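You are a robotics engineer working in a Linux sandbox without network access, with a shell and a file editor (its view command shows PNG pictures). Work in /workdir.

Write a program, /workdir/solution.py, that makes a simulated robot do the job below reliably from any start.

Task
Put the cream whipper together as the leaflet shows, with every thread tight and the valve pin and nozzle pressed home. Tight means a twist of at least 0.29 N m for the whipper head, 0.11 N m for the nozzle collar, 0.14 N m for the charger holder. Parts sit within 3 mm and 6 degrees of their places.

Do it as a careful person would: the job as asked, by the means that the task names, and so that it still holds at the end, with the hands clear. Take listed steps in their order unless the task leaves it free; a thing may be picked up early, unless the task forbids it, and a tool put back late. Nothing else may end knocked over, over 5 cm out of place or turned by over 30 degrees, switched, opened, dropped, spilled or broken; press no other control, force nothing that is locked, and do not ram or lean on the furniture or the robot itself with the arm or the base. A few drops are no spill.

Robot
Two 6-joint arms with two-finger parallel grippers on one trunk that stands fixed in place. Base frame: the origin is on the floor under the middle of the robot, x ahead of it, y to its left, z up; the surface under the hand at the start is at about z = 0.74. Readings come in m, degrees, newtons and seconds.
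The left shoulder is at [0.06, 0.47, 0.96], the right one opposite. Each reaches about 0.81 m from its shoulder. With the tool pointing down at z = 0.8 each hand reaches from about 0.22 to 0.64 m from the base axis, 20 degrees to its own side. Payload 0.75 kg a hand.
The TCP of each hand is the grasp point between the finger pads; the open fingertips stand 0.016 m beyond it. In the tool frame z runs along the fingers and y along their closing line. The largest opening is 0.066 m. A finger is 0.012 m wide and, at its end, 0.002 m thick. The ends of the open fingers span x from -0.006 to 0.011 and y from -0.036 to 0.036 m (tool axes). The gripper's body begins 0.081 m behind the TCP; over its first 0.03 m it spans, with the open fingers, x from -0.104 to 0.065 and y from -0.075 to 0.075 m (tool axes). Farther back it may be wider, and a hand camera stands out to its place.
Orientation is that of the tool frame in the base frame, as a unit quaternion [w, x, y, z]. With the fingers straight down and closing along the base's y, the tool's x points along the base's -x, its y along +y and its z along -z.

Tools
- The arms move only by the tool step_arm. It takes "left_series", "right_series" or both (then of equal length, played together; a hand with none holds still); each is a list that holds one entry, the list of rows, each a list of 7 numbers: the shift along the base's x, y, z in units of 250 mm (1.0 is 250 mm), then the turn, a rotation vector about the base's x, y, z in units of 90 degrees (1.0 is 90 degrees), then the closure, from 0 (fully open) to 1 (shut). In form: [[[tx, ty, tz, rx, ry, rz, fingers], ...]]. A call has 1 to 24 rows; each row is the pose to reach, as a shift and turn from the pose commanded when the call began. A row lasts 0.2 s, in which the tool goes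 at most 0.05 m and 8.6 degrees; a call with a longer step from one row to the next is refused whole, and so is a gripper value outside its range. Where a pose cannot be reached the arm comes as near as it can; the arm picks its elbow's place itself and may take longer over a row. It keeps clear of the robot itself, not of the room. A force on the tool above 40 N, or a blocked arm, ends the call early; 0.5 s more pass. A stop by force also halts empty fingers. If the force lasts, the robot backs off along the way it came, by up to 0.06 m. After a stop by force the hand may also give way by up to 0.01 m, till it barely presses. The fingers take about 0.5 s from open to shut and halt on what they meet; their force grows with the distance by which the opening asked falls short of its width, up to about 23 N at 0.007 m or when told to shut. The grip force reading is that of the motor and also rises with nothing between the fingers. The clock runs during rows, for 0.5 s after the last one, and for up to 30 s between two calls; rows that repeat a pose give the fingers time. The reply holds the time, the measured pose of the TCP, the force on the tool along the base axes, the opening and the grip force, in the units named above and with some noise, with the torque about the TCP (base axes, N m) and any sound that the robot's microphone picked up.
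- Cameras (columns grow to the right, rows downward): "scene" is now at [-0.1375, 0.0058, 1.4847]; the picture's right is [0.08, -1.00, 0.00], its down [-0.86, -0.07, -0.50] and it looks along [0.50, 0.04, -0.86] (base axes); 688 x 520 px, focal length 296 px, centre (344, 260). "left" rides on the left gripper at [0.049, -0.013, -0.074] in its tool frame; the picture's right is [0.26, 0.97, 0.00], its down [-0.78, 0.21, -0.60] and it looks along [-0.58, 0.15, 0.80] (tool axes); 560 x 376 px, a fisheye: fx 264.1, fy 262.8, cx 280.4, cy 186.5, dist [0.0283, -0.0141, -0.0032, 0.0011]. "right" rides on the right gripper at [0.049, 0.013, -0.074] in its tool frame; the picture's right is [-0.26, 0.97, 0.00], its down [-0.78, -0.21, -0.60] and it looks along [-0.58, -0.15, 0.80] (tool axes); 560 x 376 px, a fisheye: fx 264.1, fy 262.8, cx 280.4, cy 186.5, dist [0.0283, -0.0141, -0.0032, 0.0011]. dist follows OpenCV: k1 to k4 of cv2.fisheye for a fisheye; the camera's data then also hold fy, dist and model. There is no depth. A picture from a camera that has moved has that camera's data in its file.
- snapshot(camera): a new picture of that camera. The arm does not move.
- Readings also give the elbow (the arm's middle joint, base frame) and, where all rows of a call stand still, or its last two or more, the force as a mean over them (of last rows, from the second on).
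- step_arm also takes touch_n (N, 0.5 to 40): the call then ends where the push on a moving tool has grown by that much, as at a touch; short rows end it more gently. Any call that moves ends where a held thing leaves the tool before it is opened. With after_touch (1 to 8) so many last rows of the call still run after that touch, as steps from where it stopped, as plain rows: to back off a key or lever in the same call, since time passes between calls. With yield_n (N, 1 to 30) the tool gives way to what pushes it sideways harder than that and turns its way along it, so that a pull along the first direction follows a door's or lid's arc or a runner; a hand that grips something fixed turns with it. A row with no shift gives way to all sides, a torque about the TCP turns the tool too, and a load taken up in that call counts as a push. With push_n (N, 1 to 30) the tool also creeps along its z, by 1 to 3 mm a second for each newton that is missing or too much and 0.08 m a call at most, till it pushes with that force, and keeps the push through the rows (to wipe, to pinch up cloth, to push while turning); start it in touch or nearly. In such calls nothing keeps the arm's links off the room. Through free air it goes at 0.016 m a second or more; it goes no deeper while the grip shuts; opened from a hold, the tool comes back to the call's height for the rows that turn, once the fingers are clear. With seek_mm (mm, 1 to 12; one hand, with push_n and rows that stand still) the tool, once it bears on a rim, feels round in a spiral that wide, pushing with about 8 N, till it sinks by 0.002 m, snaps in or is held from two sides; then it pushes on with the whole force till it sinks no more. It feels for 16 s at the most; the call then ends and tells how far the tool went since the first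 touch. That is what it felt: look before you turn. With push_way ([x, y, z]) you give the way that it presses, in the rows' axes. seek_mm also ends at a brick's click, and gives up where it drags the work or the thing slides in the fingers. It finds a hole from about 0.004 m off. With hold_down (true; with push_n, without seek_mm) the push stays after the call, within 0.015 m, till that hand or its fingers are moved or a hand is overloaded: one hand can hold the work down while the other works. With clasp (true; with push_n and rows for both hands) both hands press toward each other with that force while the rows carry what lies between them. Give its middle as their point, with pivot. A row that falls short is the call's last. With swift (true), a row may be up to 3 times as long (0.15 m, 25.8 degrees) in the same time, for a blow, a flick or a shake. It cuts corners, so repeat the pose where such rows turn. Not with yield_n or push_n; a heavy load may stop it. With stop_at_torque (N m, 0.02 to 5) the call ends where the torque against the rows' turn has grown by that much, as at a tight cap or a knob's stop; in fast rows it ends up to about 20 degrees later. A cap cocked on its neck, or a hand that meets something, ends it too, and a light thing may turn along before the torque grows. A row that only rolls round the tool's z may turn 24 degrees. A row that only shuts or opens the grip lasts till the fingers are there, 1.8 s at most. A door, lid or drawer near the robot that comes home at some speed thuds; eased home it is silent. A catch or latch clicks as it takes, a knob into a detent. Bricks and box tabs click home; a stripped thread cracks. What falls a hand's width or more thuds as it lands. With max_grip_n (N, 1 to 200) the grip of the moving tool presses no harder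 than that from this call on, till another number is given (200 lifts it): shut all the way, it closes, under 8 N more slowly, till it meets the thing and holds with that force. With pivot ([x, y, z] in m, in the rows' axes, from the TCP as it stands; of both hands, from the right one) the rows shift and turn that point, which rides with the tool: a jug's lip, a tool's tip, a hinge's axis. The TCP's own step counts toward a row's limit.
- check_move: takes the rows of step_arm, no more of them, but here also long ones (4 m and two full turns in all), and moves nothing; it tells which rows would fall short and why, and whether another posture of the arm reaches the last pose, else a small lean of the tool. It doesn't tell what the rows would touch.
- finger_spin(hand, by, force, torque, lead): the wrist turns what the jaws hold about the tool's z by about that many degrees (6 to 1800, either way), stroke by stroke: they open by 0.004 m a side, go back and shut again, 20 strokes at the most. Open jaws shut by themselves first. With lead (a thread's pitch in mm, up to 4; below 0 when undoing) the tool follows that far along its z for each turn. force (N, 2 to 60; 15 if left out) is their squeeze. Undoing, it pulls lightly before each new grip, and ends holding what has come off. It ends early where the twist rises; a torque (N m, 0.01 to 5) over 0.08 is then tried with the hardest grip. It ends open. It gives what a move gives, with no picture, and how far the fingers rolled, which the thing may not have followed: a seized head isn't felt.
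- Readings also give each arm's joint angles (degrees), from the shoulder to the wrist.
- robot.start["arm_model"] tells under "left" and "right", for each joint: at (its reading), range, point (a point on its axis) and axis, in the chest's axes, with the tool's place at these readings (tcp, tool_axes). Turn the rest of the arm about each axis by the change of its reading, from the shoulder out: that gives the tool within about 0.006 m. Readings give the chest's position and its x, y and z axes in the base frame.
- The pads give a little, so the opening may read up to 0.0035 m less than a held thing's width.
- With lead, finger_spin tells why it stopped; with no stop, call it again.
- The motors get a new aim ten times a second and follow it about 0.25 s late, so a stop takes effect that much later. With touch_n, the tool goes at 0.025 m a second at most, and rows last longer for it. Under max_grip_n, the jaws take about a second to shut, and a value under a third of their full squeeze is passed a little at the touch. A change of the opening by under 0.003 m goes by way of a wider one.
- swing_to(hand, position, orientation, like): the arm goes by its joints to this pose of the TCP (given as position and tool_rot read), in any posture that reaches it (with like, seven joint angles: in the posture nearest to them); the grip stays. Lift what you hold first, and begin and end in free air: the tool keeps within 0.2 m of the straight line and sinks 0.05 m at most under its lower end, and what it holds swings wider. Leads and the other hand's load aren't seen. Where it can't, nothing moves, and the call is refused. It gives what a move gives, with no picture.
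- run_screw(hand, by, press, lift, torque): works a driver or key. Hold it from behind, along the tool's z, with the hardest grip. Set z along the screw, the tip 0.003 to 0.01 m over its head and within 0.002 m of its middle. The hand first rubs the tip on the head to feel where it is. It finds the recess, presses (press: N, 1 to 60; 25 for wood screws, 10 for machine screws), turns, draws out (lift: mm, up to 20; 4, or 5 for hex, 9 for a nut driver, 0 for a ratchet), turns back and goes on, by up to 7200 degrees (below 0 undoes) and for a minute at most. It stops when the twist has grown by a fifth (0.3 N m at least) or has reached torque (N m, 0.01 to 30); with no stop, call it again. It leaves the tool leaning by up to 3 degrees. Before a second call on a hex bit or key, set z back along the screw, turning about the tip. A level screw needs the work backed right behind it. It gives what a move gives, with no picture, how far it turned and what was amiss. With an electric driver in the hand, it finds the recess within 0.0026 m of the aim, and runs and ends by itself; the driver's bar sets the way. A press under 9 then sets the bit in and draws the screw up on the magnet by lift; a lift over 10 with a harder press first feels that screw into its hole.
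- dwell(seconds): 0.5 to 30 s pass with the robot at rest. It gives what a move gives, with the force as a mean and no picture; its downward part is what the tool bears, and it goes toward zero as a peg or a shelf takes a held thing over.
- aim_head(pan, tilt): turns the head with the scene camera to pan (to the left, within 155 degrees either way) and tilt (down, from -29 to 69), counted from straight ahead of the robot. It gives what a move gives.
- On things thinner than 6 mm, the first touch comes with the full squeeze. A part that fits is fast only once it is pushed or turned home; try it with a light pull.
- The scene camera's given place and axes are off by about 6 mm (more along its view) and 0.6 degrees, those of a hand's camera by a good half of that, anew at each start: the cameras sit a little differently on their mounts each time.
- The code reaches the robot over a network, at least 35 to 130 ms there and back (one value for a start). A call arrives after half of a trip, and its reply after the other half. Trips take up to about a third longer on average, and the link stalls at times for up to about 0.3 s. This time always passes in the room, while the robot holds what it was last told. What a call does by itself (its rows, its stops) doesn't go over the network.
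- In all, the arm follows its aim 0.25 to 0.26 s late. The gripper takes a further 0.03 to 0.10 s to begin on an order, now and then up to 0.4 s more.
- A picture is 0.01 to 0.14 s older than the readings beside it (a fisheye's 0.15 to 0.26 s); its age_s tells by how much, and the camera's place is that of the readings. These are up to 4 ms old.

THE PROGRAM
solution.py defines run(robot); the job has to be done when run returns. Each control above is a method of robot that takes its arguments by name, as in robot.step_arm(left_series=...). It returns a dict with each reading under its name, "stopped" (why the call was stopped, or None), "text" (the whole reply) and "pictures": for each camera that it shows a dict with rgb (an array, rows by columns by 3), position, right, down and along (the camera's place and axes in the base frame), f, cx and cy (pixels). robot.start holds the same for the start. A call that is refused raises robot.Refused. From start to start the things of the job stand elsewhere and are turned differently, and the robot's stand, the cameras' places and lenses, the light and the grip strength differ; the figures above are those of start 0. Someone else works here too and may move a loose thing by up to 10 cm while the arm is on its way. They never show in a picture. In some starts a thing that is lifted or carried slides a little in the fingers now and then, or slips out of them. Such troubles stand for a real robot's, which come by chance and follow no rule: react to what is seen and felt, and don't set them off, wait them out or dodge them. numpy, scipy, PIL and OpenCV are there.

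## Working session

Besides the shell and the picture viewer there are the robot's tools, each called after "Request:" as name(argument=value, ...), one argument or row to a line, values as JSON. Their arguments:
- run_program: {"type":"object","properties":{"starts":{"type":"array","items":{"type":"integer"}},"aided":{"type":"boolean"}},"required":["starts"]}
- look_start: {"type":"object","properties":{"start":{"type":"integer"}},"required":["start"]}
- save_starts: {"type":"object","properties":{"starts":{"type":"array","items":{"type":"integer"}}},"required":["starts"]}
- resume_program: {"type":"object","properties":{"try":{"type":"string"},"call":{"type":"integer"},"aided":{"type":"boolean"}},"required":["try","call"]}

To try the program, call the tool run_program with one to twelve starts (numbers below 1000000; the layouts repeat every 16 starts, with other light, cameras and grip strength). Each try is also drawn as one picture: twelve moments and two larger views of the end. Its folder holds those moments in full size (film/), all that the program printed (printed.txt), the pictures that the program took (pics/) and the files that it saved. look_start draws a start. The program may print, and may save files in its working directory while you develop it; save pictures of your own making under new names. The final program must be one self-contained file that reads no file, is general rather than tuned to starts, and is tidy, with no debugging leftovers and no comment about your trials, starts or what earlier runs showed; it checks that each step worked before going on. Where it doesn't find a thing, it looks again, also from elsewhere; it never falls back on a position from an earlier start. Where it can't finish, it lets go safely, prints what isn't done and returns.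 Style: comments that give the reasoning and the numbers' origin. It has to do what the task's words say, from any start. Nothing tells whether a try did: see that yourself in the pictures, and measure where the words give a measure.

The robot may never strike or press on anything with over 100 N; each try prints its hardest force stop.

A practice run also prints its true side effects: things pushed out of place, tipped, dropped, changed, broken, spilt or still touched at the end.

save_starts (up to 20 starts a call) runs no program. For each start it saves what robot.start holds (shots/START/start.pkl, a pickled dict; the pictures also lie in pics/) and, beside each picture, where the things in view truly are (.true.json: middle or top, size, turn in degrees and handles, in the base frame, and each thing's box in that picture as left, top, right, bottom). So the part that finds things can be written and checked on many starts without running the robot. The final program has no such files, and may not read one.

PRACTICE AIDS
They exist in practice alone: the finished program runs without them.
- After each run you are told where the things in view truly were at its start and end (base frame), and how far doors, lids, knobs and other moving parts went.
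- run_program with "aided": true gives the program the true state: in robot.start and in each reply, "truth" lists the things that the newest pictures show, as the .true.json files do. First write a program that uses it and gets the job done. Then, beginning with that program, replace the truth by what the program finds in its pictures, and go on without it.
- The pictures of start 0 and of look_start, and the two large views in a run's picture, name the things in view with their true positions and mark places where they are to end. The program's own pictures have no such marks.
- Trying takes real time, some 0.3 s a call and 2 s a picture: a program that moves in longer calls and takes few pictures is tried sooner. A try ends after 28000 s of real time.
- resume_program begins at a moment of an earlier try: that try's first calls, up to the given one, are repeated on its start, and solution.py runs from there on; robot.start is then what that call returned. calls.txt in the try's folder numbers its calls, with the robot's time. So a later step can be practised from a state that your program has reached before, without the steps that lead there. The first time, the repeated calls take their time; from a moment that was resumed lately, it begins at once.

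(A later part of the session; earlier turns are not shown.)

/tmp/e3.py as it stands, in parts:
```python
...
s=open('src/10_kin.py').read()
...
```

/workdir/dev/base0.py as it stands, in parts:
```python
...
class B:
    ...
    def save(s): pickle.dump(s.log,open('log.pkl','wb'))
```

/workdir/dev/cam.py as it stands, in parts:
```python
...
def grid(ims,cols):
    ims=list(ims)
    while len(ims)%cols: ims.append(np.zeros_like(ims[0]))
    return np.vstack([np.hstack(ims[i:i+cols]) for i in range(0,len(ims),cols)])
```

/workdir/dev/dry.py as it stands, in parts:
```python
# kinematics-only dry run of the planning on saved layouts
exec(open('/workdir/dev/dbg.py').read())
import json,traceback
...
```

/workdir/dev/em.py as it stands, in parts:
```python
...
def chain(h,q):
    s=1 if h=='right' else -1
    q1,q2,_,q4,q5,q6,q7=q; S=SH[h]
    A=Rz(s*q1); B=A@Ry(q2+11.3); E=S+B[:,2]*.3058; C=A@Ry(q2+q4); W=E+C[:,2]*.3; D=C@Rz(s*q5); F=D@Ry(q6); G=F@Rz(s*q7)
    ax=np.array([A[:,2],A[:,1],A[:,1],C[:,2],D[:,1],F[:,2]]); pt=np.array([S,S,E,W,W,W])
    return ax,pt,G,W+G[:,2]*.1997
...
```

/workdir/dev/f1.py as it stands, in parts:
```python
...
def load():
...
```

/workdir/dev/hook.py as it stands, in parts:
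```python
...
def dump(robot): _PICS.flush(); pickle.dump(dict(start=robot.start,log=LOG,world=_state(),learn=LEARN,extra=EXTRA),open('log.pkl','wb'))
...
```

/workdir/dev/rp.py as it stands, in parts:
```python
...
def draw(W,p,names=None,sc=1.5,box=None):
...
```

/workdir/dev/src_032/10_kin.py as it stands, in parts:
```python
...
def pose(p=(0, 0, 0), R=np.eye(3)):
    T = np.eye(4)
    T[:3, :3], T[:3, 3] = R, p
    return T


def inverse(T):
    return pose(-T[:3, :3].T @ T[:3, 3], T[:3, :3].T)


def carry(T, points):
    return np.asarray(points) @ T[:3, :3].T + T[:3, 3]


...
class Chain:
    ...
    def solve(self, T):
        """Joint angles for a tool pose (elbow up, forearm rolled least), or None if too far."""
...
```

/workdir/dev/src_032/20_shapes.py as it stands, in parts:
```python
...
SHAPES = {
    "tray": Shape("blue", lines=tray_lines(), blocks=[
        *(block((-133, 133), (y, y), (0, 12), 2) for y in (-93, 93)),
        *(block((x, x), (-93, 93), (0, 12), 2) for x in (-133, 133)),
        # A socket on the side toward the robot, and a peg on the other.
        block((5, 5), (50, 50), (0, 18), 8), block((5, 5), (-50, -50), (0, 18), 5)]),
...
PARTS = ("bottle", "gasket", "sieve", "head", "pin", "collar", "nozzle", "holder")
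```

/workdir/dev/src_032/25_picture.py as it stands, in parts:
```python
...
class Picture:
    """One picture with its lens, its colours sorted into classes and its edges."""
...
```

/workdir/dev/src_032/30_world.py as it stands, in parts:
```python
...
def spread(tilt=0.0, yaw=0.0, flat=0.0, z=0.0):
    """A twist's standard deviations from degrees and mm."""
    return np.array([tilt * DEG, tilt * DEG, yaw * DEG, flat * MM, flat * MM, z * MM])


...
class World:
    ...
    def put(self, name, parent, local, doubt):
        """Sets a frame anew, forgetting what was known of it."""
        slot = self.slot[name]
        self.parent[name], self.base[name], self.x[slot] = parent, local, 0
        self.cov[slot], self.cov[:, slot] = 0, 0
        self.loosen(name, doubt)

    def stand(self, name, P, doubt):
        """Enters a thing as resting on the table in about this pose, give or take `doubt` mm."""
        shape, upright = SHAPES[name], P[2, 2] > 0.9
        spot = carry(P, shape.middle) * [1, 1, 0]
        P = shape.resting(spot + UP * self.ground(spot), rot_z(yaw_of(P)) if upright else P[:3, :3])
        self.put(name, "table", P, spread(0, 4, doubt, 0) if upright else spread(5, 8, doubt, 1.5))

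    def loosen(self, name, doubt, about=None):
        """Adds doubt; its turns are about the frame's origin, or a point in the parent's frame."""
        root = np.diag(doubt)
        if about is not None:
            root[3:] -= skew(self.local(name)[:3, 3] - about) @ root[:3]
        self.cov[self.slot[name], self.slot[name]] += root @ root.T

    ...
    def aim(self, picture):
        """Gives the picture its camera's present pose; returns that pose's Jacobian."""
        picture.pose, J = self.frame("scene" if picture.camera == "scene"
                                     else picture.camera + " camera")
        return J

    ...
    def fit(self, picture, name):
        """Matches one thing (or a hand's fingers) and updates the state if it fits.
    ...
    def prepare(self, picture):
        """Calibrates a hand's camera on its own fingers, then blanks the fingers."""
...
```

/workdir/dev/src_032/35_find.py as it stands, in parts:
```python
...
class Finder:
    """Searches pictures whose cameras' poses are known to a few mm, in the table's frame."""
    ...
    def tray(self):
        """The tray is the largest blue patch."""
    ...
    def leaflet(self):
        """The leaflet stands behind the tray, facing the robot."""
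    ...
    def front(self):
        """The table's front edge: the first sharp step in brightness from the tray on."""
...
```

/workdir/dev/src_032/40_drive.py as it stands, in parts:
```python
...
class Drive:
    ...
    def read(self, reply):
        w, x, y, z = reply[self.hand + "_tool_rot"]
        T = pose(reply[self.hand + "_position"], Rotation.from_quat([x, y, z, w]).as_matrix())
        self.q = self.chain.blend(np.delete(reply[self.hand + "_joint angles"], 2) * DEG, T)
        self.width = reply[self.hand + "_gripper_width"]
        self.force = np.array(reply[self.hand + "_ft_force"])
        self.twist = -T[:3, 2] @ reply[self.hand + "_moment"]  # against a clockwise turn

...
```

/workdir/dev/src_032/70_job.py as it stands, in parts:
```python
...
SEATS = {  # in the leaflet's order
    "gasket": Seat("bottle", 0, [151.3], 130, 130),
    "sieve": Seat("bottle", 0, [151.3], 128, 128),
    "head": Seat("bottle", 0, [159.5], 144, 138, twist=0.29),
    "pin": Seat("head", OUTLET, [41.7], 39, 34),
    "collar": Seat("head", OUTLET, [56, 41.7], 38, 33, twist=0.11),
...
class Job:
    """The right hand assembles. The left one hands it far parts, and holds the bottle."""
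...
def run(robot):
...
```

Request:
run_program(
  starts=[94,104,105,106,107,108,109,110,111,112,113,114],
)

```text
start 94: the program ran to its end; ended at 1255 s after 681 calls; force stops 0; side effects: none; picture: runs/032_start94/film.png
truly, at the start (base frame, m): whipper bottle middle [0.447, -0.022, 0.816], turned -154.0 degrees; neck gasket middle [0.399, 0.262, 0.748], turned -165.0 degrees; neck sieve middle [0.298, 0.359, 0.756], turned 115.0 degrees; whipper head middle [0.412, 0.101, 0.766], turned -174.0 degrees; valve pin middle [0.446, -0.098, 0.751], turned -127.0 degrees; nozzle collar middle [0.341, 0.083, 0.763], turned 158.0 degrees; piping nozzle middle [0.367, -0.107, 0.755], turned 10.0 degrees; charger holder middle [0.624, 0.21, 0.783], turned 44.0 degrees; cream whipper parts tray middle [0.392, 0.204, 0.749], turned -87.0 degrees; cream whipper leaflet middle [0.63, -0.146, 0.873], turned -88.0 degrees
truly, at the end (base frame, m): whipper bottle middle [0.298, -0.2, 0.816], turned -164.0 degrees; neck gasket middle [0.299, -0.2, 0.874], turned 137.0 degrees; whipper head middle [0.295, -0.199, 0.9], turned 71.0 degrees; nozzle collar middle [0.294, -0.213, 0.93], turned -58.0 degrees; piping nozzle middle [0.294, -0.213, 0.954], turned 6.0 degrees; charger holder middle [0.304, -0.185, 0.954], turned -180.0 degrees; cream whipper parts tray middle [0.392, 0.204, 0.749], turned -87.0 degrees
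The cream whipper is assembled.

start 104: the program ran to its end; ended at 1307 s after 714 calls; force stops 0; side effects: none; picture: runs/032_start104/film.png
truly, at the start (base frame, m): whipper bottle middle [0.363, -0.199, 0.816], turned 92.0 degrees; neck gasket middle [0.517, 0.265, 0.744], turned -133.0 degrees; neck sieve middle [0.342, 0.265, 0.756], turned 106.0 degrees; whipper head middle [0.515, -0.01, 0.766], turned -62.0 degrees; valve pin middle [0.356, -0.112, 0.751], turned -158.0 degrees; nozzle collar middle [0.446, -0.234, 0.76], turned 47.0 degrees; piping nozzle middle [0.399, -0.012, 0.759], turned -23.0 degrees; charger holder middle [0.519, -0.108, 0.783], turned 166.0 degrees; cream whipper parts tray middle [0.46, 0.08, 0.749], turned -90.0 degrees
truly, at the end (base frame, m): whipper bottle middle [0.326, -0.192, 0.816], turned 83.0 degrees; neck gasket middle [0.327, -0.192, 0.874], turned -33.0 degrees; whipper head middle [0.328, -0.19, 0.9], turned -40.0 degrees; nozzle collar middle [0.315, -0.183, 0.93], turned -32.0 degrees; piping nozzle middle [0.315, -0.183, 0.955], turned -37.0 degrees; charger holder middle [0.338, -0.202, 0.954], turned -86.0 degrees
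The cream whipper is assembled.

start 105: the program ran to its end; ended at 1309 s after 689 calls; force stops 0; side effects: none; picture: runs/032_start105/film.png
truly, at the start (base frame, m): whipper bottle middle [0.44, -0.109, 0.816], turned 158.0 degrees; neck gasket middle [0.37, 0.21, 0.748], turned -90.0 degrees; neck sieve middle [0.545, 0.302, 0.756], turned 174.0 degrees; whipper head middle [0.454, 0.073, 0.766], turned -169.0 degrees; valve pin middle [0.564, 0.167, 0.751], turned 99.0 degrees; nozzle collar middle [0.263, -0.107, 0.76], turned -176.0 degrees; piping nozzle middle [0.305, -0.087, 0.755], turned 93.0 degrees; charger holder middle [0.311, -0.137, 0.783], turned 103.0 degrees; cream whipper parts tray middle [0.41, 0.13, 0.749], turned -90.0 degrees; cream whipper leaflet middle [0.644, -0.138, 0.873], turned -86.0 degrees
truly, at the end (base frame, m): whipper bottle middle [0.409, -0.131, 0.816], turned 146.0 degrees; neck gasket middle [0.41, -0.131, 0.874], turned -103.0 degrees; whipper head middle [0.412, -0.131, 0.9], turned -91.0 degrees; nozzle collar middle [0.41, -0.117, 0.93], turned -120.0 degrees; piping nozzle middle [0.409, -0.117, 0.954], turned 81.0 degrees; charger holder middle [0.409, -0.147, 0.954], turned 1.0 degrees
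The cream whipper is assembled.

start 106: the program ran to its end; ended at 1459 s after 835 calls; force stops 0; side effects: none; picture: runs/032_start106/film.png
truly, at the start (base frame, m): whipper bottle middle [0.43, -0.149, 0.816], turned 11.0 degrees; neck gasket middle [0.504, 0.249, 0.748], turned 83.0 degrees; neck sieve middle [0.309, 0.319, 0.756], turned 36.0 degrees; whipper head middle [0.488, 0.105, 0.766], turned -90.0 degrees; valve pin middle [0.586, 0.189, 0.751], turned 115.0 degrees; nozzle collar middle [0.423, 0.073, 0.763], turned -17.0 degrees; piping nozzle middle [0.625, 0.192, 0.755], turned -132.0 degrees; charger holder middle [0.54, 0.004, 0.783], turned 58.0 degrees; cream whipper parts tray middle [0.46, 0.18, 0.749], turned -90.0 degrees; cream whipper leaflet middle [0.69, -0.15, 0.873], turned -86.0 degrees
truly, at the end (base frame, m): whipper bottle middle [0.41, -0.144, 0.816], turned -8.0 degrees; neck gasket middle [0.411, -0.145, 0.874], turned -2.0 degrees; whipper head middle [0.408, -0.142, 0.9], turned 52.0 degrees; nozzle collar middle [0.402, -0.155, 0.93], turned 24.0 degrees; piping nozzle middle [0.402, -0.155, 0.954], turned 158.0 degrees; charger holder middle [0.42, -0.132, 0.954], turned 165.0 degrees
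head: the head is not in the grip
The cream whipper is assembled.

start 107: the program ran to its end; ended at 1352 s after 730 calls; force stops 0; side effects: none; picture: runs/032_start107/film.png
truly, at the start (base frame, m): whipper bottle middle [0.442, -0.071, 0.816], turned 127.0 degrees; neck gasket middle [0.537, 0.313, 0.744], turned 143.0 degrees; neck sieve middle [0.537, -0.079, 0.756], turned 9.0 degrees; whipper head middle [0.495, 0.124, 0.766], turned -172.0 degrees; valve pin middle [0.337, 0.221, 0.746], turned -91.0 degrees; nozzle collar middle [0.474, -0.244, 0.76], turned -17.0 degrees; piping nozzle middle [0.305, 0.298, 0.755], turned -66.0 degrees; charger holder middle [0.35, -0.056, 0.783], turned 16.0 degrees; cream whipper parts tray middle [0.46, 0.13, 0.749], turned -90.0 degrees
truly, at the end (base frame, m): whipper bottle middle [0.334, -0.19, 0.816], turned 129.0 degrees; neck gasket middle [0.335, -0.189, 0.874], turned 97.0 degrees; whipper head middle [0.337, -0.188, 0.9], turned -52.0 degrees; nozzle collar middle [0.326, -0.178, 0.93], turned 102.0 degrees; piping nozzle middle [0.326, -0.178, 0.954], turned -109.0 degrees; charger holder middle [0.344, -0.202, 0.954], turned 175.0 degrees
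The cream whipper is assembled.

start 108: the program ran to its end; ended at 1279 s after 682 calls; force stops 0; side effects: none; picture: runs/032_start108/film.png
truly, at the start (base frame, m): whipper bottle middle [0.301, -0.149, 0.816], turned -129.0 degrees; neck gasket middle [0.362, 0.114, 0.748], turned 75.0 degrees; neck sieve middle [0.411, 0.015, 0.76], turned -52.0 degrees; whipper head middle [0.529, 0.097, 0.762], turned -79.0 degrees; valve pin middle [0.342, -0.265, 0.751], turned -176.0 degrees; nozzle collar middle [0.28, -0.054, 0.763], turned -119.0 degrees; piping nozzle middle [0.309, -0.251, 0.755], turned -18.0 degrees; charger holder middle [0.434, -0.247, 0.783], turned -22.0 degrees; cream whipper parts tray middle [0.347, 0.061, 0.749], turned -86.0 degrees; cream whipper leaflet middle [0.579, -0.189, 0.873], turned -92.0 degrees
truly, at the end (base frame, m): whipper bottle middle [0.37, -0.14, 0.816], turned -162.0 degrees; neck gasket middle [0.37, -0.14, 0.874], turned -53.0 degrees; whipper head middle [0.368, -0.138, 0.9], turned 66.0 degrees; nozzle collar middle [0.365, -0.152, 0.93], turned 104.0 degrees; piping nozzle middle [0.365, -0.152, 0.954], turned -9.0 degrees; charger holder middle [0.377, -0.125, 0.954], turned 178.0 degrees
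sieve: the sieve is not where it was
The cream whipper is assembled.

start 109: the program ran to its end; ended at 1402 s after 762 calls; force stops 0; side effects: none; picture: runs/032_start109/film.png
truly, at the start (base frame, m): whipper bottle middle [0.326, -0.075, 0.816], turned 89.0 degrees; neck gasket middle [0.265, 0.328, 0.744], turned 164.0 degrees; neck sieve middle [0.511, 0.311, 0.756], turned 14.0 degrees; whipper head middle [0.335, 0.209, 0.766], turned 82.0 degrees; valve pin middle [0.431, 0.152, 0.755], turned 32.0 degrees; nozzle collar middle [0.44, -0.069, 0.76], turned 99.0 degrees; piping nozzle middle [0.283, 0.112, 0.759], turned -124.0 degrees; charger holder middle [0.484, 0.215, 0.783], turned -14.0 degrees; cream whipper parts tray middle [0.36, 0.13, 0.749], turned -90.0 degrees; cream whipper leaflet middle [0.575, -0.039, 0.873], turned -89.0 degrees
truly, at the end (base frame, m): whipper bottle middle [0.327, -0.079, 0.816], turned 77.0 degrees; neck gasket middle [0.328, -0.078, 0.874], turned 135.0 degrees; whipper head middle [0.33, -0.079, 0.9], turned -91.0 degrees; nozzle collar middle [0.328, -0.065, 0.93], turned -95.0 degrees; piping nozzle middle [0.328, -0.065, 0.954], turned -71.0 degrees; charger holder middle [0.327, -0.095, 0.954], turned 159.0 degrees
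The cream whipper is assembled.

start 110: the program ran to its end; ended at 1383 s after 752 calls; force stops 0; side effects: none; picture: runs/032_start110/film.png
truly, at the start (base frame, m): whipper bottle middle [0.447, -0.023, 0.816], turned -154.0 degrees; neck gasket middle [0.399, 0.262, 0.748], turned -165.0 degrees; neck sieve middle [0.298, 0.359, 0.756], turned 115.0 degrees; whipper head middle [0.412, 0.101, 0.766], turned -174.0 degrees; valve pin middle [0.446, -0.098, 0.751], turned -127.0 degrees; nozzle collar middle [0.341, 0.083, 0.763], turned 158.0 degrees; piping nozzle middle [0.367, -0.108, 0.755], turned 10.0 degrees; charger holder middle [0.624, 0.21, 0.783], turned 44.0 degrees; cream whipper parts tray middle [0.392, 0.204, 0.749], turned -87.0 degrees; cream whipper leaflet middle [0.63, -0.146, 0.873], turned -88.0 degrees
truly, at the end (base frame, m): whipper bottle middle [0.303, -0.203, 0.816], turned -157.0 degrees; neck gasket middle [0.303, -0.203, 0.874], turned 155.0 degrees; whipper head middle [0.3, -0.203, 0.9], turned 78.0 degrees; nozzle collar middle [0.3, -0.217, 0.93], turned -38.0 degrees; piping nozzle middle [0.3, -0.217, 0.954], turned 3.0 degrees; charger holder middle [0.307, -0.188, 0.954], turned 178.0 degrees; cream whipper parts tray middle [0.392, 0.204, 0.749], turned -87.0 degrees
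collar: the collar is not where it was
The cream whipper is assembled.

start 111: the program ran to its end; ended at 1501 s after 832 calls; force stops 0; side effects: none; picture: runs/032_start111/film.png
truly, at the start (base frame, m): whipper bottle middle [0.434, -0.158, 0.816], turned -14.0 degrees; neck gasket middle [0.438, 0.19, 0.748], turned -149.0 degrees; neck sieve middle [0.407, 0.287, 0.756], turned 12.0 degrees; whipper head middle [0.454, 0.064, 0.766], turned 158.0 degrees; valve pin middle [0.274, -0.037, 0.751], turned -84.0 degrees; nozzle collar middle [0.347, 0.044, 0.763], turned -69.0 degrees; piping nozzle middle [0.359, -0.047, 0.755], turned 52.0 degrees; charger holder middle [0.563, 0.25, 0.783], turned 46.0 degrees; cream whipper parts tray middle [0.41, 0.13, 0.749], turned -90.0 degrees; cream whipper leaflet middle [0.669, -0.041, 0.873], turned -79.0 degrees
truly, at the end (base frame, m): whipper bottle middle [0.363, -0.172, 0.816], turned -24.0 degrees; neck gasket middle [0.363, -0.172, 0.874], turned 143.0 degrees; whipper head middle [0.366, -0.173, 0.9], turned -108.0 degrees; nozzle collar middle [0.367, -0.159, 0.93], turned 95.0 degrees; piping nozzle middle [0.367, -0.159, 0.954], turned 49.0 degrees; charger holder middle [0.358, -0.188, 0.954], turned 147.0 degrees
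head: the head is not in the grip
The cream whipper is assembled.

start 112: the program ran to its end; ended at 1788 s after 991 calls; force stops 0; side effects: none; picture: runs/032_start112/film.png
truly, at the start (base frame, m): whipper bottle middle [0.48, -0.129, 0.816], turned 88.0 degrees; neck gasket middle [0.418, 0.403, 0.744], turned 1.0 degrees; neck sieve middle [0.521, 0.286, 0.76], turned 78.0 degrees; whipper head middle [0.408, 0.238, 0.766], turned -89.0 degrees; valve pin middle [0.385, 0.015, 0.746], turned 5.0 degrees; nozzle collar middle [0.386, 0.087, 0.763], turned -143.0 degrees; piping nozzle middle [0.48, -0.049, 0.755], turned 19.0 degrees; charger holder middle [0.613, 0.21, 0.783], turned -116.0 degrees; cream whipper parts tray middle [0.46, 0.18, 0.749], turned -90.0 degrees
truly, at the end (base frame, m): whipper bottle middle [0.357, -0.163, 0.816], turned 68.0 degrees; neck gasket middle [0.358, -0.164, 0.874], turned -80.0 degrees; whipper head middle [0.36, -0.162, 0.9], turned -68.0 degrees; nozzle collar middle [0.352, -0.15, 0.93], turned 131.0 degrees; piping nozzle middle [0.352, -0.15, 0.954], turned -36.0 degrees; charger holder middle [0.364, -0.178, 0.954], turned -6.0 degrees
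pin: the pin is not where it was
The cream whipper is assembled.

start 113: the program ran to its end; ended at 1283 s after 698 calls; force stops 0; side effects: none; picture: runs/032_start113/film.png
truly, at the start (base frame, m): whipper bottle middle [0.341, -0.13, 0.816], turned 74.0 degrees; neck gasket middle [0.368, 0.174, 0.748], turned 97.0 degrees; neck sieve middle [0.458, 0.22, 0.76], turned -56.0 degrees; whipper head middle [0.441, 0.036, 0.766], turned -134.0 degrees; valve pin middle [0.263, 0.008, 0.751], turned 65.0 degrees; nozzle collar middle [0.539, 0.224, 0.76], turned -19.0 degrees; piping nozzle middle [0.479, -0.192, 0.755], turned -83.0 degrees; charger holder middle [0.281, 0.103, 0.783], turned 51.0 degrees; cream whipper leaflet middle [0.645, -0.07, 0.873], turned -85.0 degrees; cream whipper parts tray middle [0.41, 0.13, 0.749], turned -90.0 degrees
truly, at the end (base frame, m): whipper bottle middle [0.339, -0.134, 0.816], turned 41.0 degrees; neck gasket middle [0.339, -0.135, 0.874], turned 82.0 degrees; whipper head middle [0.336, -0.134, 0.9], turned 83.0 degrees; nozzle collar middle [0.337, -0.148, 0.93], turned 160.0 degrees; piping nozzle middle [0.337, -0.148, 0.954], turned -80.0 degrees; charger holder middle [0.341, -0.118, 0.954], turned 159.0 degrees
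The cream whipper is assembled.

start 114: the program ran to its end; ended at 2548 s after 1325 calls; force stops 0; side effects: none; picture: runs/032_start114/film.png
truly, at the start (base frame, m): whipper bottle middle [0.453, -0.29, 0.816], turned -126.0 degrees; neck gasket middle [0.42, 0.11, 0.748], turned -90.0 degrees; neck sieve middle [0.518, 0.109, 0.76], turned -111.0 degrees; whipper head middle [0.521, -0.178, 0.762], turned -94.0 degrees; valve pin middle [0.295, 0.031, 0.751], turned -149.0 degrees; nozzle collar middle [0.299, 0.077, 0.76], turned 152.0 degrees; piping nozzle middle [0.328, -0.25, 0.755], turned -131.0 degrees; charger holder middle [0.439, -0.166, 0.783], turned -174.0 degrees; cream whipper parts tray middle [0.46, 0.03, 0.749], turned -90.0 degrees
truly, at the end (base frame, m): whipper bottle middle [0.326, -0.145, 0.816], turned -109.0 degrees; neck gasket middle [0.326, -0.145, 0.874], turned 146.0 degrees; whipper head middle [0.329, -0.144, 0.9], turned -67.0 degrees; nozzle collar middle [0.321, -0.132, 0.93], turned -41.0 degrees; piping nozzle middle [0.321, -0.132, 0.954], turned -149.0 degrees; charger holder middle [0.384, -0.133, 0.758], turned -161.0 degrees
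sieve: the sieve is not where it was
head: the right arm was stopped: stopped in row 10 (right hand): the held thing left the tool; the commanded pose is now the measured one
head: the head is not where it was
head: the head is not where it was
head: the right hand cannot get at the head
head: the head is not where it was
head: the head is not where it was
head: the right hand cannot get at the head
holder: neither hand can move the holder
holder: neither hand can move the holder
holder: neither hand can move the holder
holder: neither hand can move the holder
holder: neither hand can move the holder
holder: neither hand can move the holder
holder: neither hand can move the holder
holder: neither hand can move the holder
Not done: holder
```

```bash
cd /workdir; cp solution.py dev/final_032.py; ls runs/032_start114/pics | wc -l; ls runs/032_start114/pics | head -5; head -5 runs/032_start114/calls.txt; grep -n -i -E "stop|left the" runs/032_start114/calls.txt | head; ls runs/032_start114/pics | grep scene.png | tr '\n' ' '
```

```text
756
000_left.json
000_left.png
000_right.json
000_right.png
000_scene.json
1 3.6 s step_arm
2 5.5 s step_arm
3 6.7 s aim_head
4 6.7 s snapshot
5 11.5 s step_arm
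000_scene.png 005_scene.png 1133_scene.png 1172_scene.png 1208_scene.png 1247_scene.png 1283_scene.png 1319_scene.png 1355_scene.png 150_scene.png 273_scene.png 318_scene.png 395_scene.png 464_scene.png 563_scene.png 684_scene.png 
```

View /workdir/runs/032_start114/film.png

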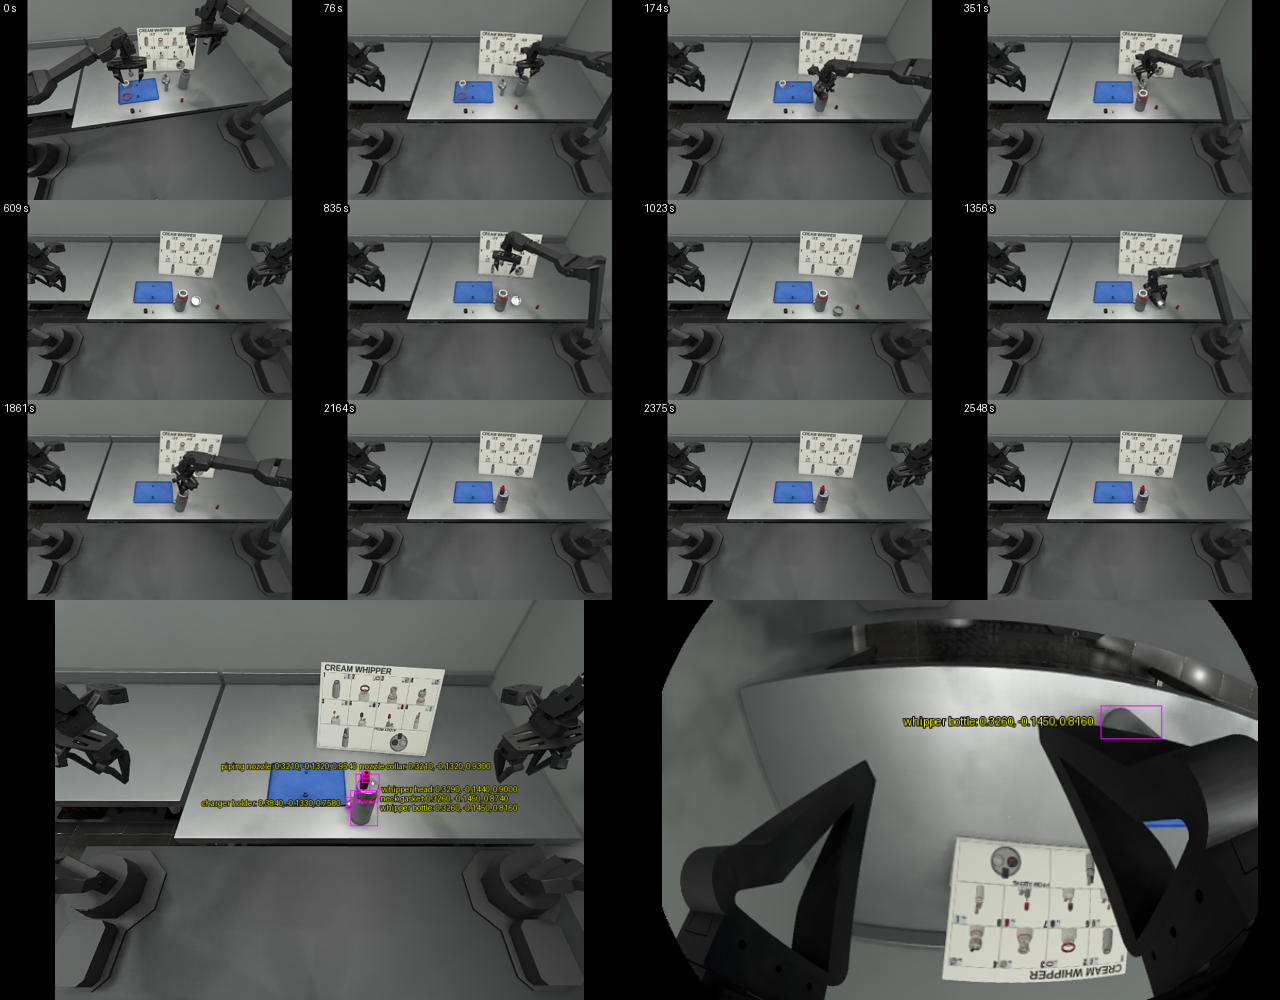

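Request:
save_starts(
  starts=[114,106,111,112],
)

```text
shots/114: start.pkl, pics/000_scene.true.json, pics/000_right.true.json, pics/000_left.true.json
shots/106: start.pkl, pics/000_scene.true.json, pics/000_right.true.json, pics/000_left.true.json
shots/111: start.pkl, pics/000_scene.true.json, pics/000_right.true.json, pics/000_left.true.json
shots/112: start.pkl, pics/000_scene.true.json, pics/000_right.true.json, pics/000_left.true.json
```

```bash
cd /workdir/dev; export OMP_NUM_THREADS=1 OPENBLAS_NUM_THREADS=1; cat ../runs/032_start114/pics/1135_left.json 2>/dev/null | head -c 900; ls ../runs/032_start114/pics | grep png | sort -n | sed 's/.png//;s/_right/r/;s/_left/l/;s/_scene/S/' | tr '\n' ' '; cat src/10_kin.py | sed -n 1,186p
```

```text
{"position": [0.283, 0.1255, 1.1446], "right": [0.0707, 0.9802, -0.1849], "down": [0.6824, 0.0876, 0.7257], "along": [0.7276, -0.1775, -0.6627], "f": 264.1, "cx": 280.4, "cy": 186.5, "fy": 262.8, "dist": [0.0283, -0.0141, -0.0032, 0.0011], "model": "fisheye", "age_s": 0.197}000l 000r 000S 005S 007l 010l 013l 015l 018l 020l 024r 027r 030r 032r 034r 037r 039r 042r 046r 049r 061r 064r 075r 079r 082r 091r 095r 104r 108r 111r 117r 119r 122r 125r 132r 137r 141l 150S 152l 154l 157l 159l 161l 163l 167r 169r 171r 173r 176r 178r 180r 182r 186r 190r 197r 200r 209r 213r 216r 226r 228r 230r 237r 246r 251r 253r 257r 263r 273S 275l 277l 279l 281l 283l 286l 289r 291r 293r 295r 297r 300r 302r 304r 308r 318S 320l 322l 324l 326l 328l 330l 334r 336r 338r 340r 342r 344r 346r 348r 352r 354r 356r 360r 363r 366r 372r 374r 383r 386r 395S 397l 399l 401l 403l 405l 407l 410r 412r 415r 417r 419r 421r 423r 425r 428r 431r 434r 437r 440r 444r 447r 450r 454r 457r 464S 466l 468l 470l 472l 474l 476l 479r 481r 483r 485r 487r 490r 492r 494r 497r 499r 502r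 507r 512r 517r 523r 528r 531r 539r 546r 555r 563S 565l 567l 569l 571l 573l 575l 578r 580r 582r 584r 586r 588r 590r 592r 596r 598r 601r 605r 610r 616r 620r 623r 626r 631r 635r 644r 648r 653r 656r 665r 669r 677r 684S 686l 688l 690l 692l 694l 696l 699r 701r 703r 705r 707r 709r 711r 713r 716r 719r 725r 728r 737r 741r 744r 751r 755r 758r 762r 767r 783l 789l 804r 807r 824r 828r 845r 848r 864r 868r 896r 898r 901r 906r 908r 911r 917r 918r 927r 929r 932r 938r 941r 953r 956r 959r 971r 974r 976r 983r 994r 995r 1009l 1014l 1024r 1037r 1051r 1078r 1080r 1083r 1090r 1092r 1094r 1101r 1104r 1107r 1110r 1113r 1117r 1125r 1133S 1135l 1137l 1139l 1141l 1143l 1145l 1148r 1150r 1152r 1154r 1156r 1158r 1160r 1162r 1165r 1172S 1174l 1176l 1178l 1180l 1182l 1184l 1187r 1189r 1191r 1193r 1195r 1197r 1199r 1201r 1208S 1210l 1212l 1214l 1216l 1218l 1220l 1223r 1225r 1227r 1229r 1231r 1233r 1235r 1237r 1240r 1247S 1249l 1251l 1253l 1255l 1257l 1259l 1262r 1264r 1266r 1268r 1270r 1272r 1274r 1276r 1283S 1285l 1287l 1289l 1291l 1293l 1295l 1298r 1300r 1302r 1304r 1306r 1308r 1310r 1312r 1319S 1321l 1323l 1325l 1327l 1329l 1331l 1334r 1336r 1338r 1340r 1342r 1344r 1346r 1348r 1355S 1357l 1359l 1361l 1363l 1365l 1367l 1370r 1372r 1374r 1376r 1378r 1380r 1382r 1384r """Puts a cream whipper together with two soft arms and no force sensor.

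The arms are off by several millimetres and degrees, while the fits have about 1 mm of play. So
all fine work goes by the hand cameras: known shapes are matched to each picture, which tells both
where the parts are and how the arm errs. The right hand assembles, in the leaflet's order. The
left one hands it the far parts and holds the bottle against the twist of the threads. A step that
fails is tried again after a new look round.

From the bottom up: geometry, shapes, pictures, the state of the world, searching, the joints,
moving an arm, a hand's skills, the job.
"""

from collections import Counter
from contextlib import suppress
from functools import partial
from itertools import product
from operator import itemgetter

import cv2
import numpy as np
from scipy.spatial import ConvexHull
from scipy.spatial.transform import Rotation

MM = 0.001
DEG = np.pi / 180
ROUND = np.arange(-180, 180, 15) * DEG
UP = np.array([0.0, 0.0, 1.0])
DOWN = np.diag([-1.0, 1.0, -1.0])  # fingers straight down, closing along the base's y
HANDS = ("left", "right")
first = itemgetter(0)  # to sort (cost, ...) tuples by


class Trouble(Exception):
    """A step did not work out; whoever catches this looks again and retries, or gives up."""


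# ---------------------------------------------------------------------------------------------
# Geometry. A pose is a 4 x 4 matrix; a twist is (rotation vector, shift) about a pose's origin.
# ---------------------------------------------------------------------------------------------

def rot_y(a):
    return np.array([[np.cos(a), 0, np.sin(a)], [0, 1, 0], [-np.sin(a), 0, np.cos(a)]])


def rot_z(a):
    return np.array([[np.cos(a), -np.sin(a), 0], [np.sin(a), np.cos(a), 0], [0, 0, 1]])


def rot_exp(v):
    return cv2.Rodrigues(np.asarray(v, float))[0]


def rot_log(R):
    return Rotation.from_matrix(R).as_rotvec()


def skew(v):
    return np.array([[0, -v[2], v[1]], [v[2], 0, -v[0]], [-v[1], v[0], 0]])


def unit(v):
    return v / (np.linalg.norm(v, axis=-1, keepdims=True) + 1e-12)


def apart(a, b):
    """The distance in the table's plane."""
    return np.linalg.norm((a - b)[..., :2], axis=-1)


def wrap(a):
    return (a + np.pi) % (2 * np.pi) - np.pi


def pose(p=(0, 0, 0), R=np.eye(3)):
    T = np.eye(4)
    T[:3, :3], T[:3, 3] = R, p
    return T


def inverse(T):
    return pose(-T[:3, :3].T @ T[:3, 3], T[:3, :3].T)


def carry(T, points):
    return np.asarray(points) @ T[:3, :3].T + T[:3, 3]


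def shifted(T, d):
    return pose(T[:3, 3] + d, T[:3, :3])


def twisted(T, twist):
    return pose(T[:3, 3] + twist[3:], rot_exp(twist[:3]) @ T[:3, :3])


def twist_between(A, B):
    return np.r_[rot_log(B[:3, :3] @ A[:3, :3].T), B[:3, 3] - A[:3, 3]]


def turn_onto(a, b):
    """The smallest rotation that takes direction a to direction b."""
    axis = np.cross(a, b)
    return rot_exp(unit(axis) * np.arctan2(np.linalg.norm(axis), a @ b))


def yaw_of(T):
    return np.arctan2(T[1, 0], T[0, 0])


def lean_of(T):
    """The angle of a tool's fingers from straight down."""
    return np.arccos(min(1, -T[2, 2]))


class Chain:
    """One arm's kinematics: base yaw, shoulder, elbow and a roll-pitch-roll wrist."""

    def __init__(self, model, chest):
        real = [0, 1, 3, 4, 5, 6]  # the model's third joint is a dummy
        at = np.array(model["at"])[real] * DEG
        point = np.array(model["point"]) + chest
        self.limits = np.array(model["range"])[real] * DEG
        self.sign = np.sign(model["axis"][0][2])  # the two arms count mirrored
        self.shoulder = point[1]
        upper = point[3] - point[1]
        self.upper = np.linalg.norm(upper)
        self.fore = np.linalg.norm(point[5] - point[3])
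        self.hand = np.linalg.norm(np.array(model["tcp"]) + chest - point[5])
        # The elbow sits off the upper arm's line by a fixed angle.
        self.bend = np.arctan2(upper[:2] @ unit(point[5, :2] - point[1, :2]), upper[2]) - at[1]

    def frames(self, q):
        """The joints' axes, a point on each of them, and the tool's pose."""
        base = rot_z(self.sign * q[0])
        elbow = self.shoulder + (base @ rot_y(q[1] + self.bend))[:, 2] * self.upper
        fore = base @ rot_y(q[1] + q[2])
        wrist = elbow + fore[:, 2] * self.fore
        rolled = fore @ rot_z(self.sign * q[3])
        tool = rolled @ rot_y(q[4]) @ rot_z(self.sign * q[5])
        axes = np.array([self.sign * UP, base[:, 1], base[:, 1], self.sign * fore[:, 2],
                         rolled[:, 1], self.sign * tool[:, 2]])
        points = np.array([self.shoulder, self.shoulder, elbow, wrist, wrist, wrist])
        return axes, points, pose(wrist + tool[:, 2] * self.hand, tool)

    def forward(self, q):
        return self.frames(q)[2]

    def jacobian(self, q):
        axes, points, T = self.frames(q)
        return np.vstack([axes.T, np.cross(axes, T[:3, 3] - points).T])

    def weight(self, q):
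        """Gravity's torque on each joint, for upper arm, forearm and hand of 0.8, 0.7, 0.7 kg."""
        axes, points, T = self.frames(q)
        middles = [points[1:3].mean(0), points[2:4].mean(0), points[3] + 0.08 * T[:3, 2]]
        arms = np.cross(np.array(middles) - points[:, None], -9.81 * UP)
        carried = np.array([[0.8, 0.7, 0.7]] * 2 + [[0, 0.7, 0.7]] + [[0, 0, 0.7]] * 3)
        return np.einsum("jkc,jk,jc->j", arms, carried, axes)

    def solve(self, T):
        """Joint angles for a tool pose (elbow up, forearm rolled least), or None if too far."""
        w = T[:3, 3] - self.hand * T[:3, 2] - self.shoulder
        c = (w @ w - self.upper ** 2 - self.fore ** 2) / (2 * self.upper * self.fore)
        if abs(c) > 1:
            return None
        elbow, heading = np.arccos(c), np.arctan2(w[1], w[0])
        lean = np.arctan2(np.hypot(w[0], w[1]), w[2]) - np.arctan2(
            self.fore * np.sin(elbow), self.upper + self.fore * np.cos(elbow))
        M = (rot_z(heading) @ rot_y(lean + elbow)).T @ T[:3, :3]
        side = 1.0 if M[0, 2] >= 0 else -1.0
        return np.array([self.sign * heading, lean - self.bend, elbow + self.bend,
                         self.sign * np.arctan2(side * M[1, 2], side * M[0, 2]),
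                         side * np.arccos(np.clip(M[2, 2], -1, 1)),
                         self.sign * np.arctan2(side * M[2, 1], -side * M[2, 0])])

    def room(self, q):
        """The least angle to a joint's end; a nearly stretched elbow counts as an end."""
        stretch = (q[2] - self.bend - 12 * DEG) / 2
        return min((q - self.limits[:, 0]).min(), (self.limits[:, 1] - q).min(), stretch)

    def blend(self, q, T):
        """Joint readings come in 0.1 degree and the pose in 0.1 mm: this uses the best of both."""
        weight = 1 / np.r_[[0.08 * DEG] * 3, [0.1 * MM] * 3]
        J = self.jacobian(q) * weight[:, None]
        miss = twist_between(self.forward(q), T) * weight
        return q + np.linalg.solve(J.T @ J + np.eye(6) / (0.1 * DEG) ** 2, J.T @ miss)
```

```bash
cd /workdir/dev; export OMP_NUM_THREADS=1 OPENBLAS_NUM_THREADS=1; cat > pr.py <<'E'
# offline replay from the pictures of an unaided run (needs shots/START/start.pkl)
exec(open('/workdir/dev/dbg.py').read())
import json,os,copy
class Run:
    def __init__(s,run):
        s.dir='/workdir/runs/%s/pics/'%run; s.J=Job(types.SimpleNamespace(start=pickle.load(open('/workdir/shots/%s/start.pkl'%run.split('start')[1],'rb')))); s.W=s.J.world
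        s.files={int(f.split('_')[0]):f[:-4] for f in os.listdir(s.dir) if f.endswith('.png') and not f.startswith('000')}; s.ns=sorted(s.files)
    def pic(s,n,width=.0655):
        f=s.files[n]; c=f.split('_')[1]; d=json.load(open(s.dir+f+'.json')); d['rgb']=cv2.imread(s.dir+f+'.png')[...,::-1].copy(); p=Picture(c,d); p.rgb=d['rgb']; p.n=n
        if c!='scene':
            dr=s.J.link.drives[c]; dr.q=dr.chain.solve(p.pose@inverse(s.W.base[c+' camera'])); dr.width=width; dr.closure=0 if width>.064 else 1
        s.W.prepare(p); return p
    def views(s,n,count=14):
        W,J=s.W,s.J; scene=s.pic(n)
        if J.front is None:
            F=Finder(W,[scene]); W.put('tray','table',F.tray(),spread(0,2,5,0)); W.fit(scene,'tray'); W.stand('leaflet',F.leaflet(),8); J.front=F.front()
        W.loosen('tray',spread(0,1,3,0)); taken=[]; i=s.ns.index(n)
        for m in s.ns[i+1:i+1+count]:
            p=s.pic(m); W.fit(p,'tray'); taken.append((p,inverse(W.pose('tray'))@p.pose))
        W.aim(scene)
        for p,f in taken: p.pose=W.pose('tray')@f
        s.pics=[scene]+[p for p,_ in taken]; return s.pics
    def survey(s,n):
        s.J.views=lambda:s.views(n)
        try: s.J.survey()
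        except Trouble as e: print('TROUBLE',e)
    def show(s,*names):
        W=s.W; print(' | '.join('%s %s ax%s'%(n[:3],(carry(W.pose(n),SHAPES[n].middle)*1000).round().astype(int),W.pose(n)[:3,2].round(1)) for n in names if n in W.parent),flush=True)
    def seat(s,*names):
        for n in names: s.W.put(n,SEATS[n].base,pose([SEATS[n].aside,0,SEATS[n].home]),spread(.3,3,.3,2))
    def examine(s,n,name):
        h=s.J.left if 'left' in s.files[n] else s.J.right; s.p=s.pic(n); h.snapshot=lambda:s.p; SC.clear()
        try: r=h.examine(name)
        except Trouble as e: r='TROUBLE'
        print('examine',n,r,np.sort([v for k,v in SC if k==name])[::-1][:4],end=' '); s.show(name)
SC=[]; _fit=World.fit
def _f(s,p,n): r=_fit(s,p,n); SC.append((n,r)); return r
World.fit=_f
_search=Finder.search
def _s(s,n,a,t): r=_search(s,n,a,t); VERB and print('   search',n,len(t),round(float(r[0]),2)); return r
Finder.search=_s; VERB=True
E
cat > /tmp/p114.py <<'E'
exec(open('/workdir/dev/pr.py').read())
R=Run('032_start114'); VERB=False; R.survey(5); R.show(*PARTS); R.seat('gasket'); VERB=True
R.survey(150); R.show('bottle','sieve','head','holder'); R.seat('sieve'); R.W.missed['head']+=1
R.survey(273); R.show('bottle','head','holder'); pickle.dump((R.W.x,R.W.cov,R.W.base,R.W.parent,R.W.last,R.J.front),open('/tmp/s273.pkl','wb'))
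R.examine(308,'head'); ims=[draw(R.W,R.p,['head','holder'],1.1)]
R.survey(318); R.show('bottle','head','holder')
for n in (352,354,356):
    R.examine(n,'head'); ims.append(draw(R.W,R.p,['head','holder'],1.1))
save('a.png',grid([i[::-1,::-1] for i in ims],2))
E
python3 /tmp/p114.py
```

```text
bot [ 454 -286  815] ax[0. 0. 1.] | gas [421 111 747] ax[0. 0. 1.] | sie [520 111 759] ax[0. 0. 1.] | hea [ 520 -176  762] ax[0. 0. 1.] | pin [295  34 751] ax[0. 0. 1.] | col [301  79 759] ax[0. 0. 1.] | noz [ 331 -247  754] ax[0. 0. 1.] | hol [ 442 -164  783] ax[0. 0. 1.]
   search bottle 1 0.42
   search sieve 1 0.51
bot [ 334 -140  815] ax[0. 0. 1.] | sie [445  88 759] ax[0. 0. 1.] | hea [ 520 -176  762] ax[0. 0. 1.] | hol [ 442 -164  782] ax[0. 0. 1.]
   search head 1 0.36
   search holder 1 0.34
   search head 26 0.36
   search holder 26 0.34
bot [ 331 -143  814] ax[0. 0. 1.] | hea [ 373 -250  761] ax[0. 0. 1.] | hol [ 649 -406  781] ax[0. 0. 1.]
examine 308 False [0.64 0.52 0.51 0.51] hea [ 373 -250  760] ax[ 0.  -0.1 -1. ]
bot [ 331 -143  814] ax[ 0. -0.  1.] | hea [ 373 -250  761] ax[ 0.  -0.1 -1. ] | hol [ 649 -406  782] ax[ 0. -0.  1.]
examine 352 False [0.81 0.79 0.78 0.76] hea [ 368 -251  758] ax[ 0. -0. -1.]
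examine 354 False [0.8  0.78 0.78 0.78] hea [ 368 -248  759] ax[ 0.   0.1 -1. ]
examine 356 False [0.6  0.6  0.56 0.56] hea [ 375 -256  765] ax[-0.1  1.  -0.1]
```

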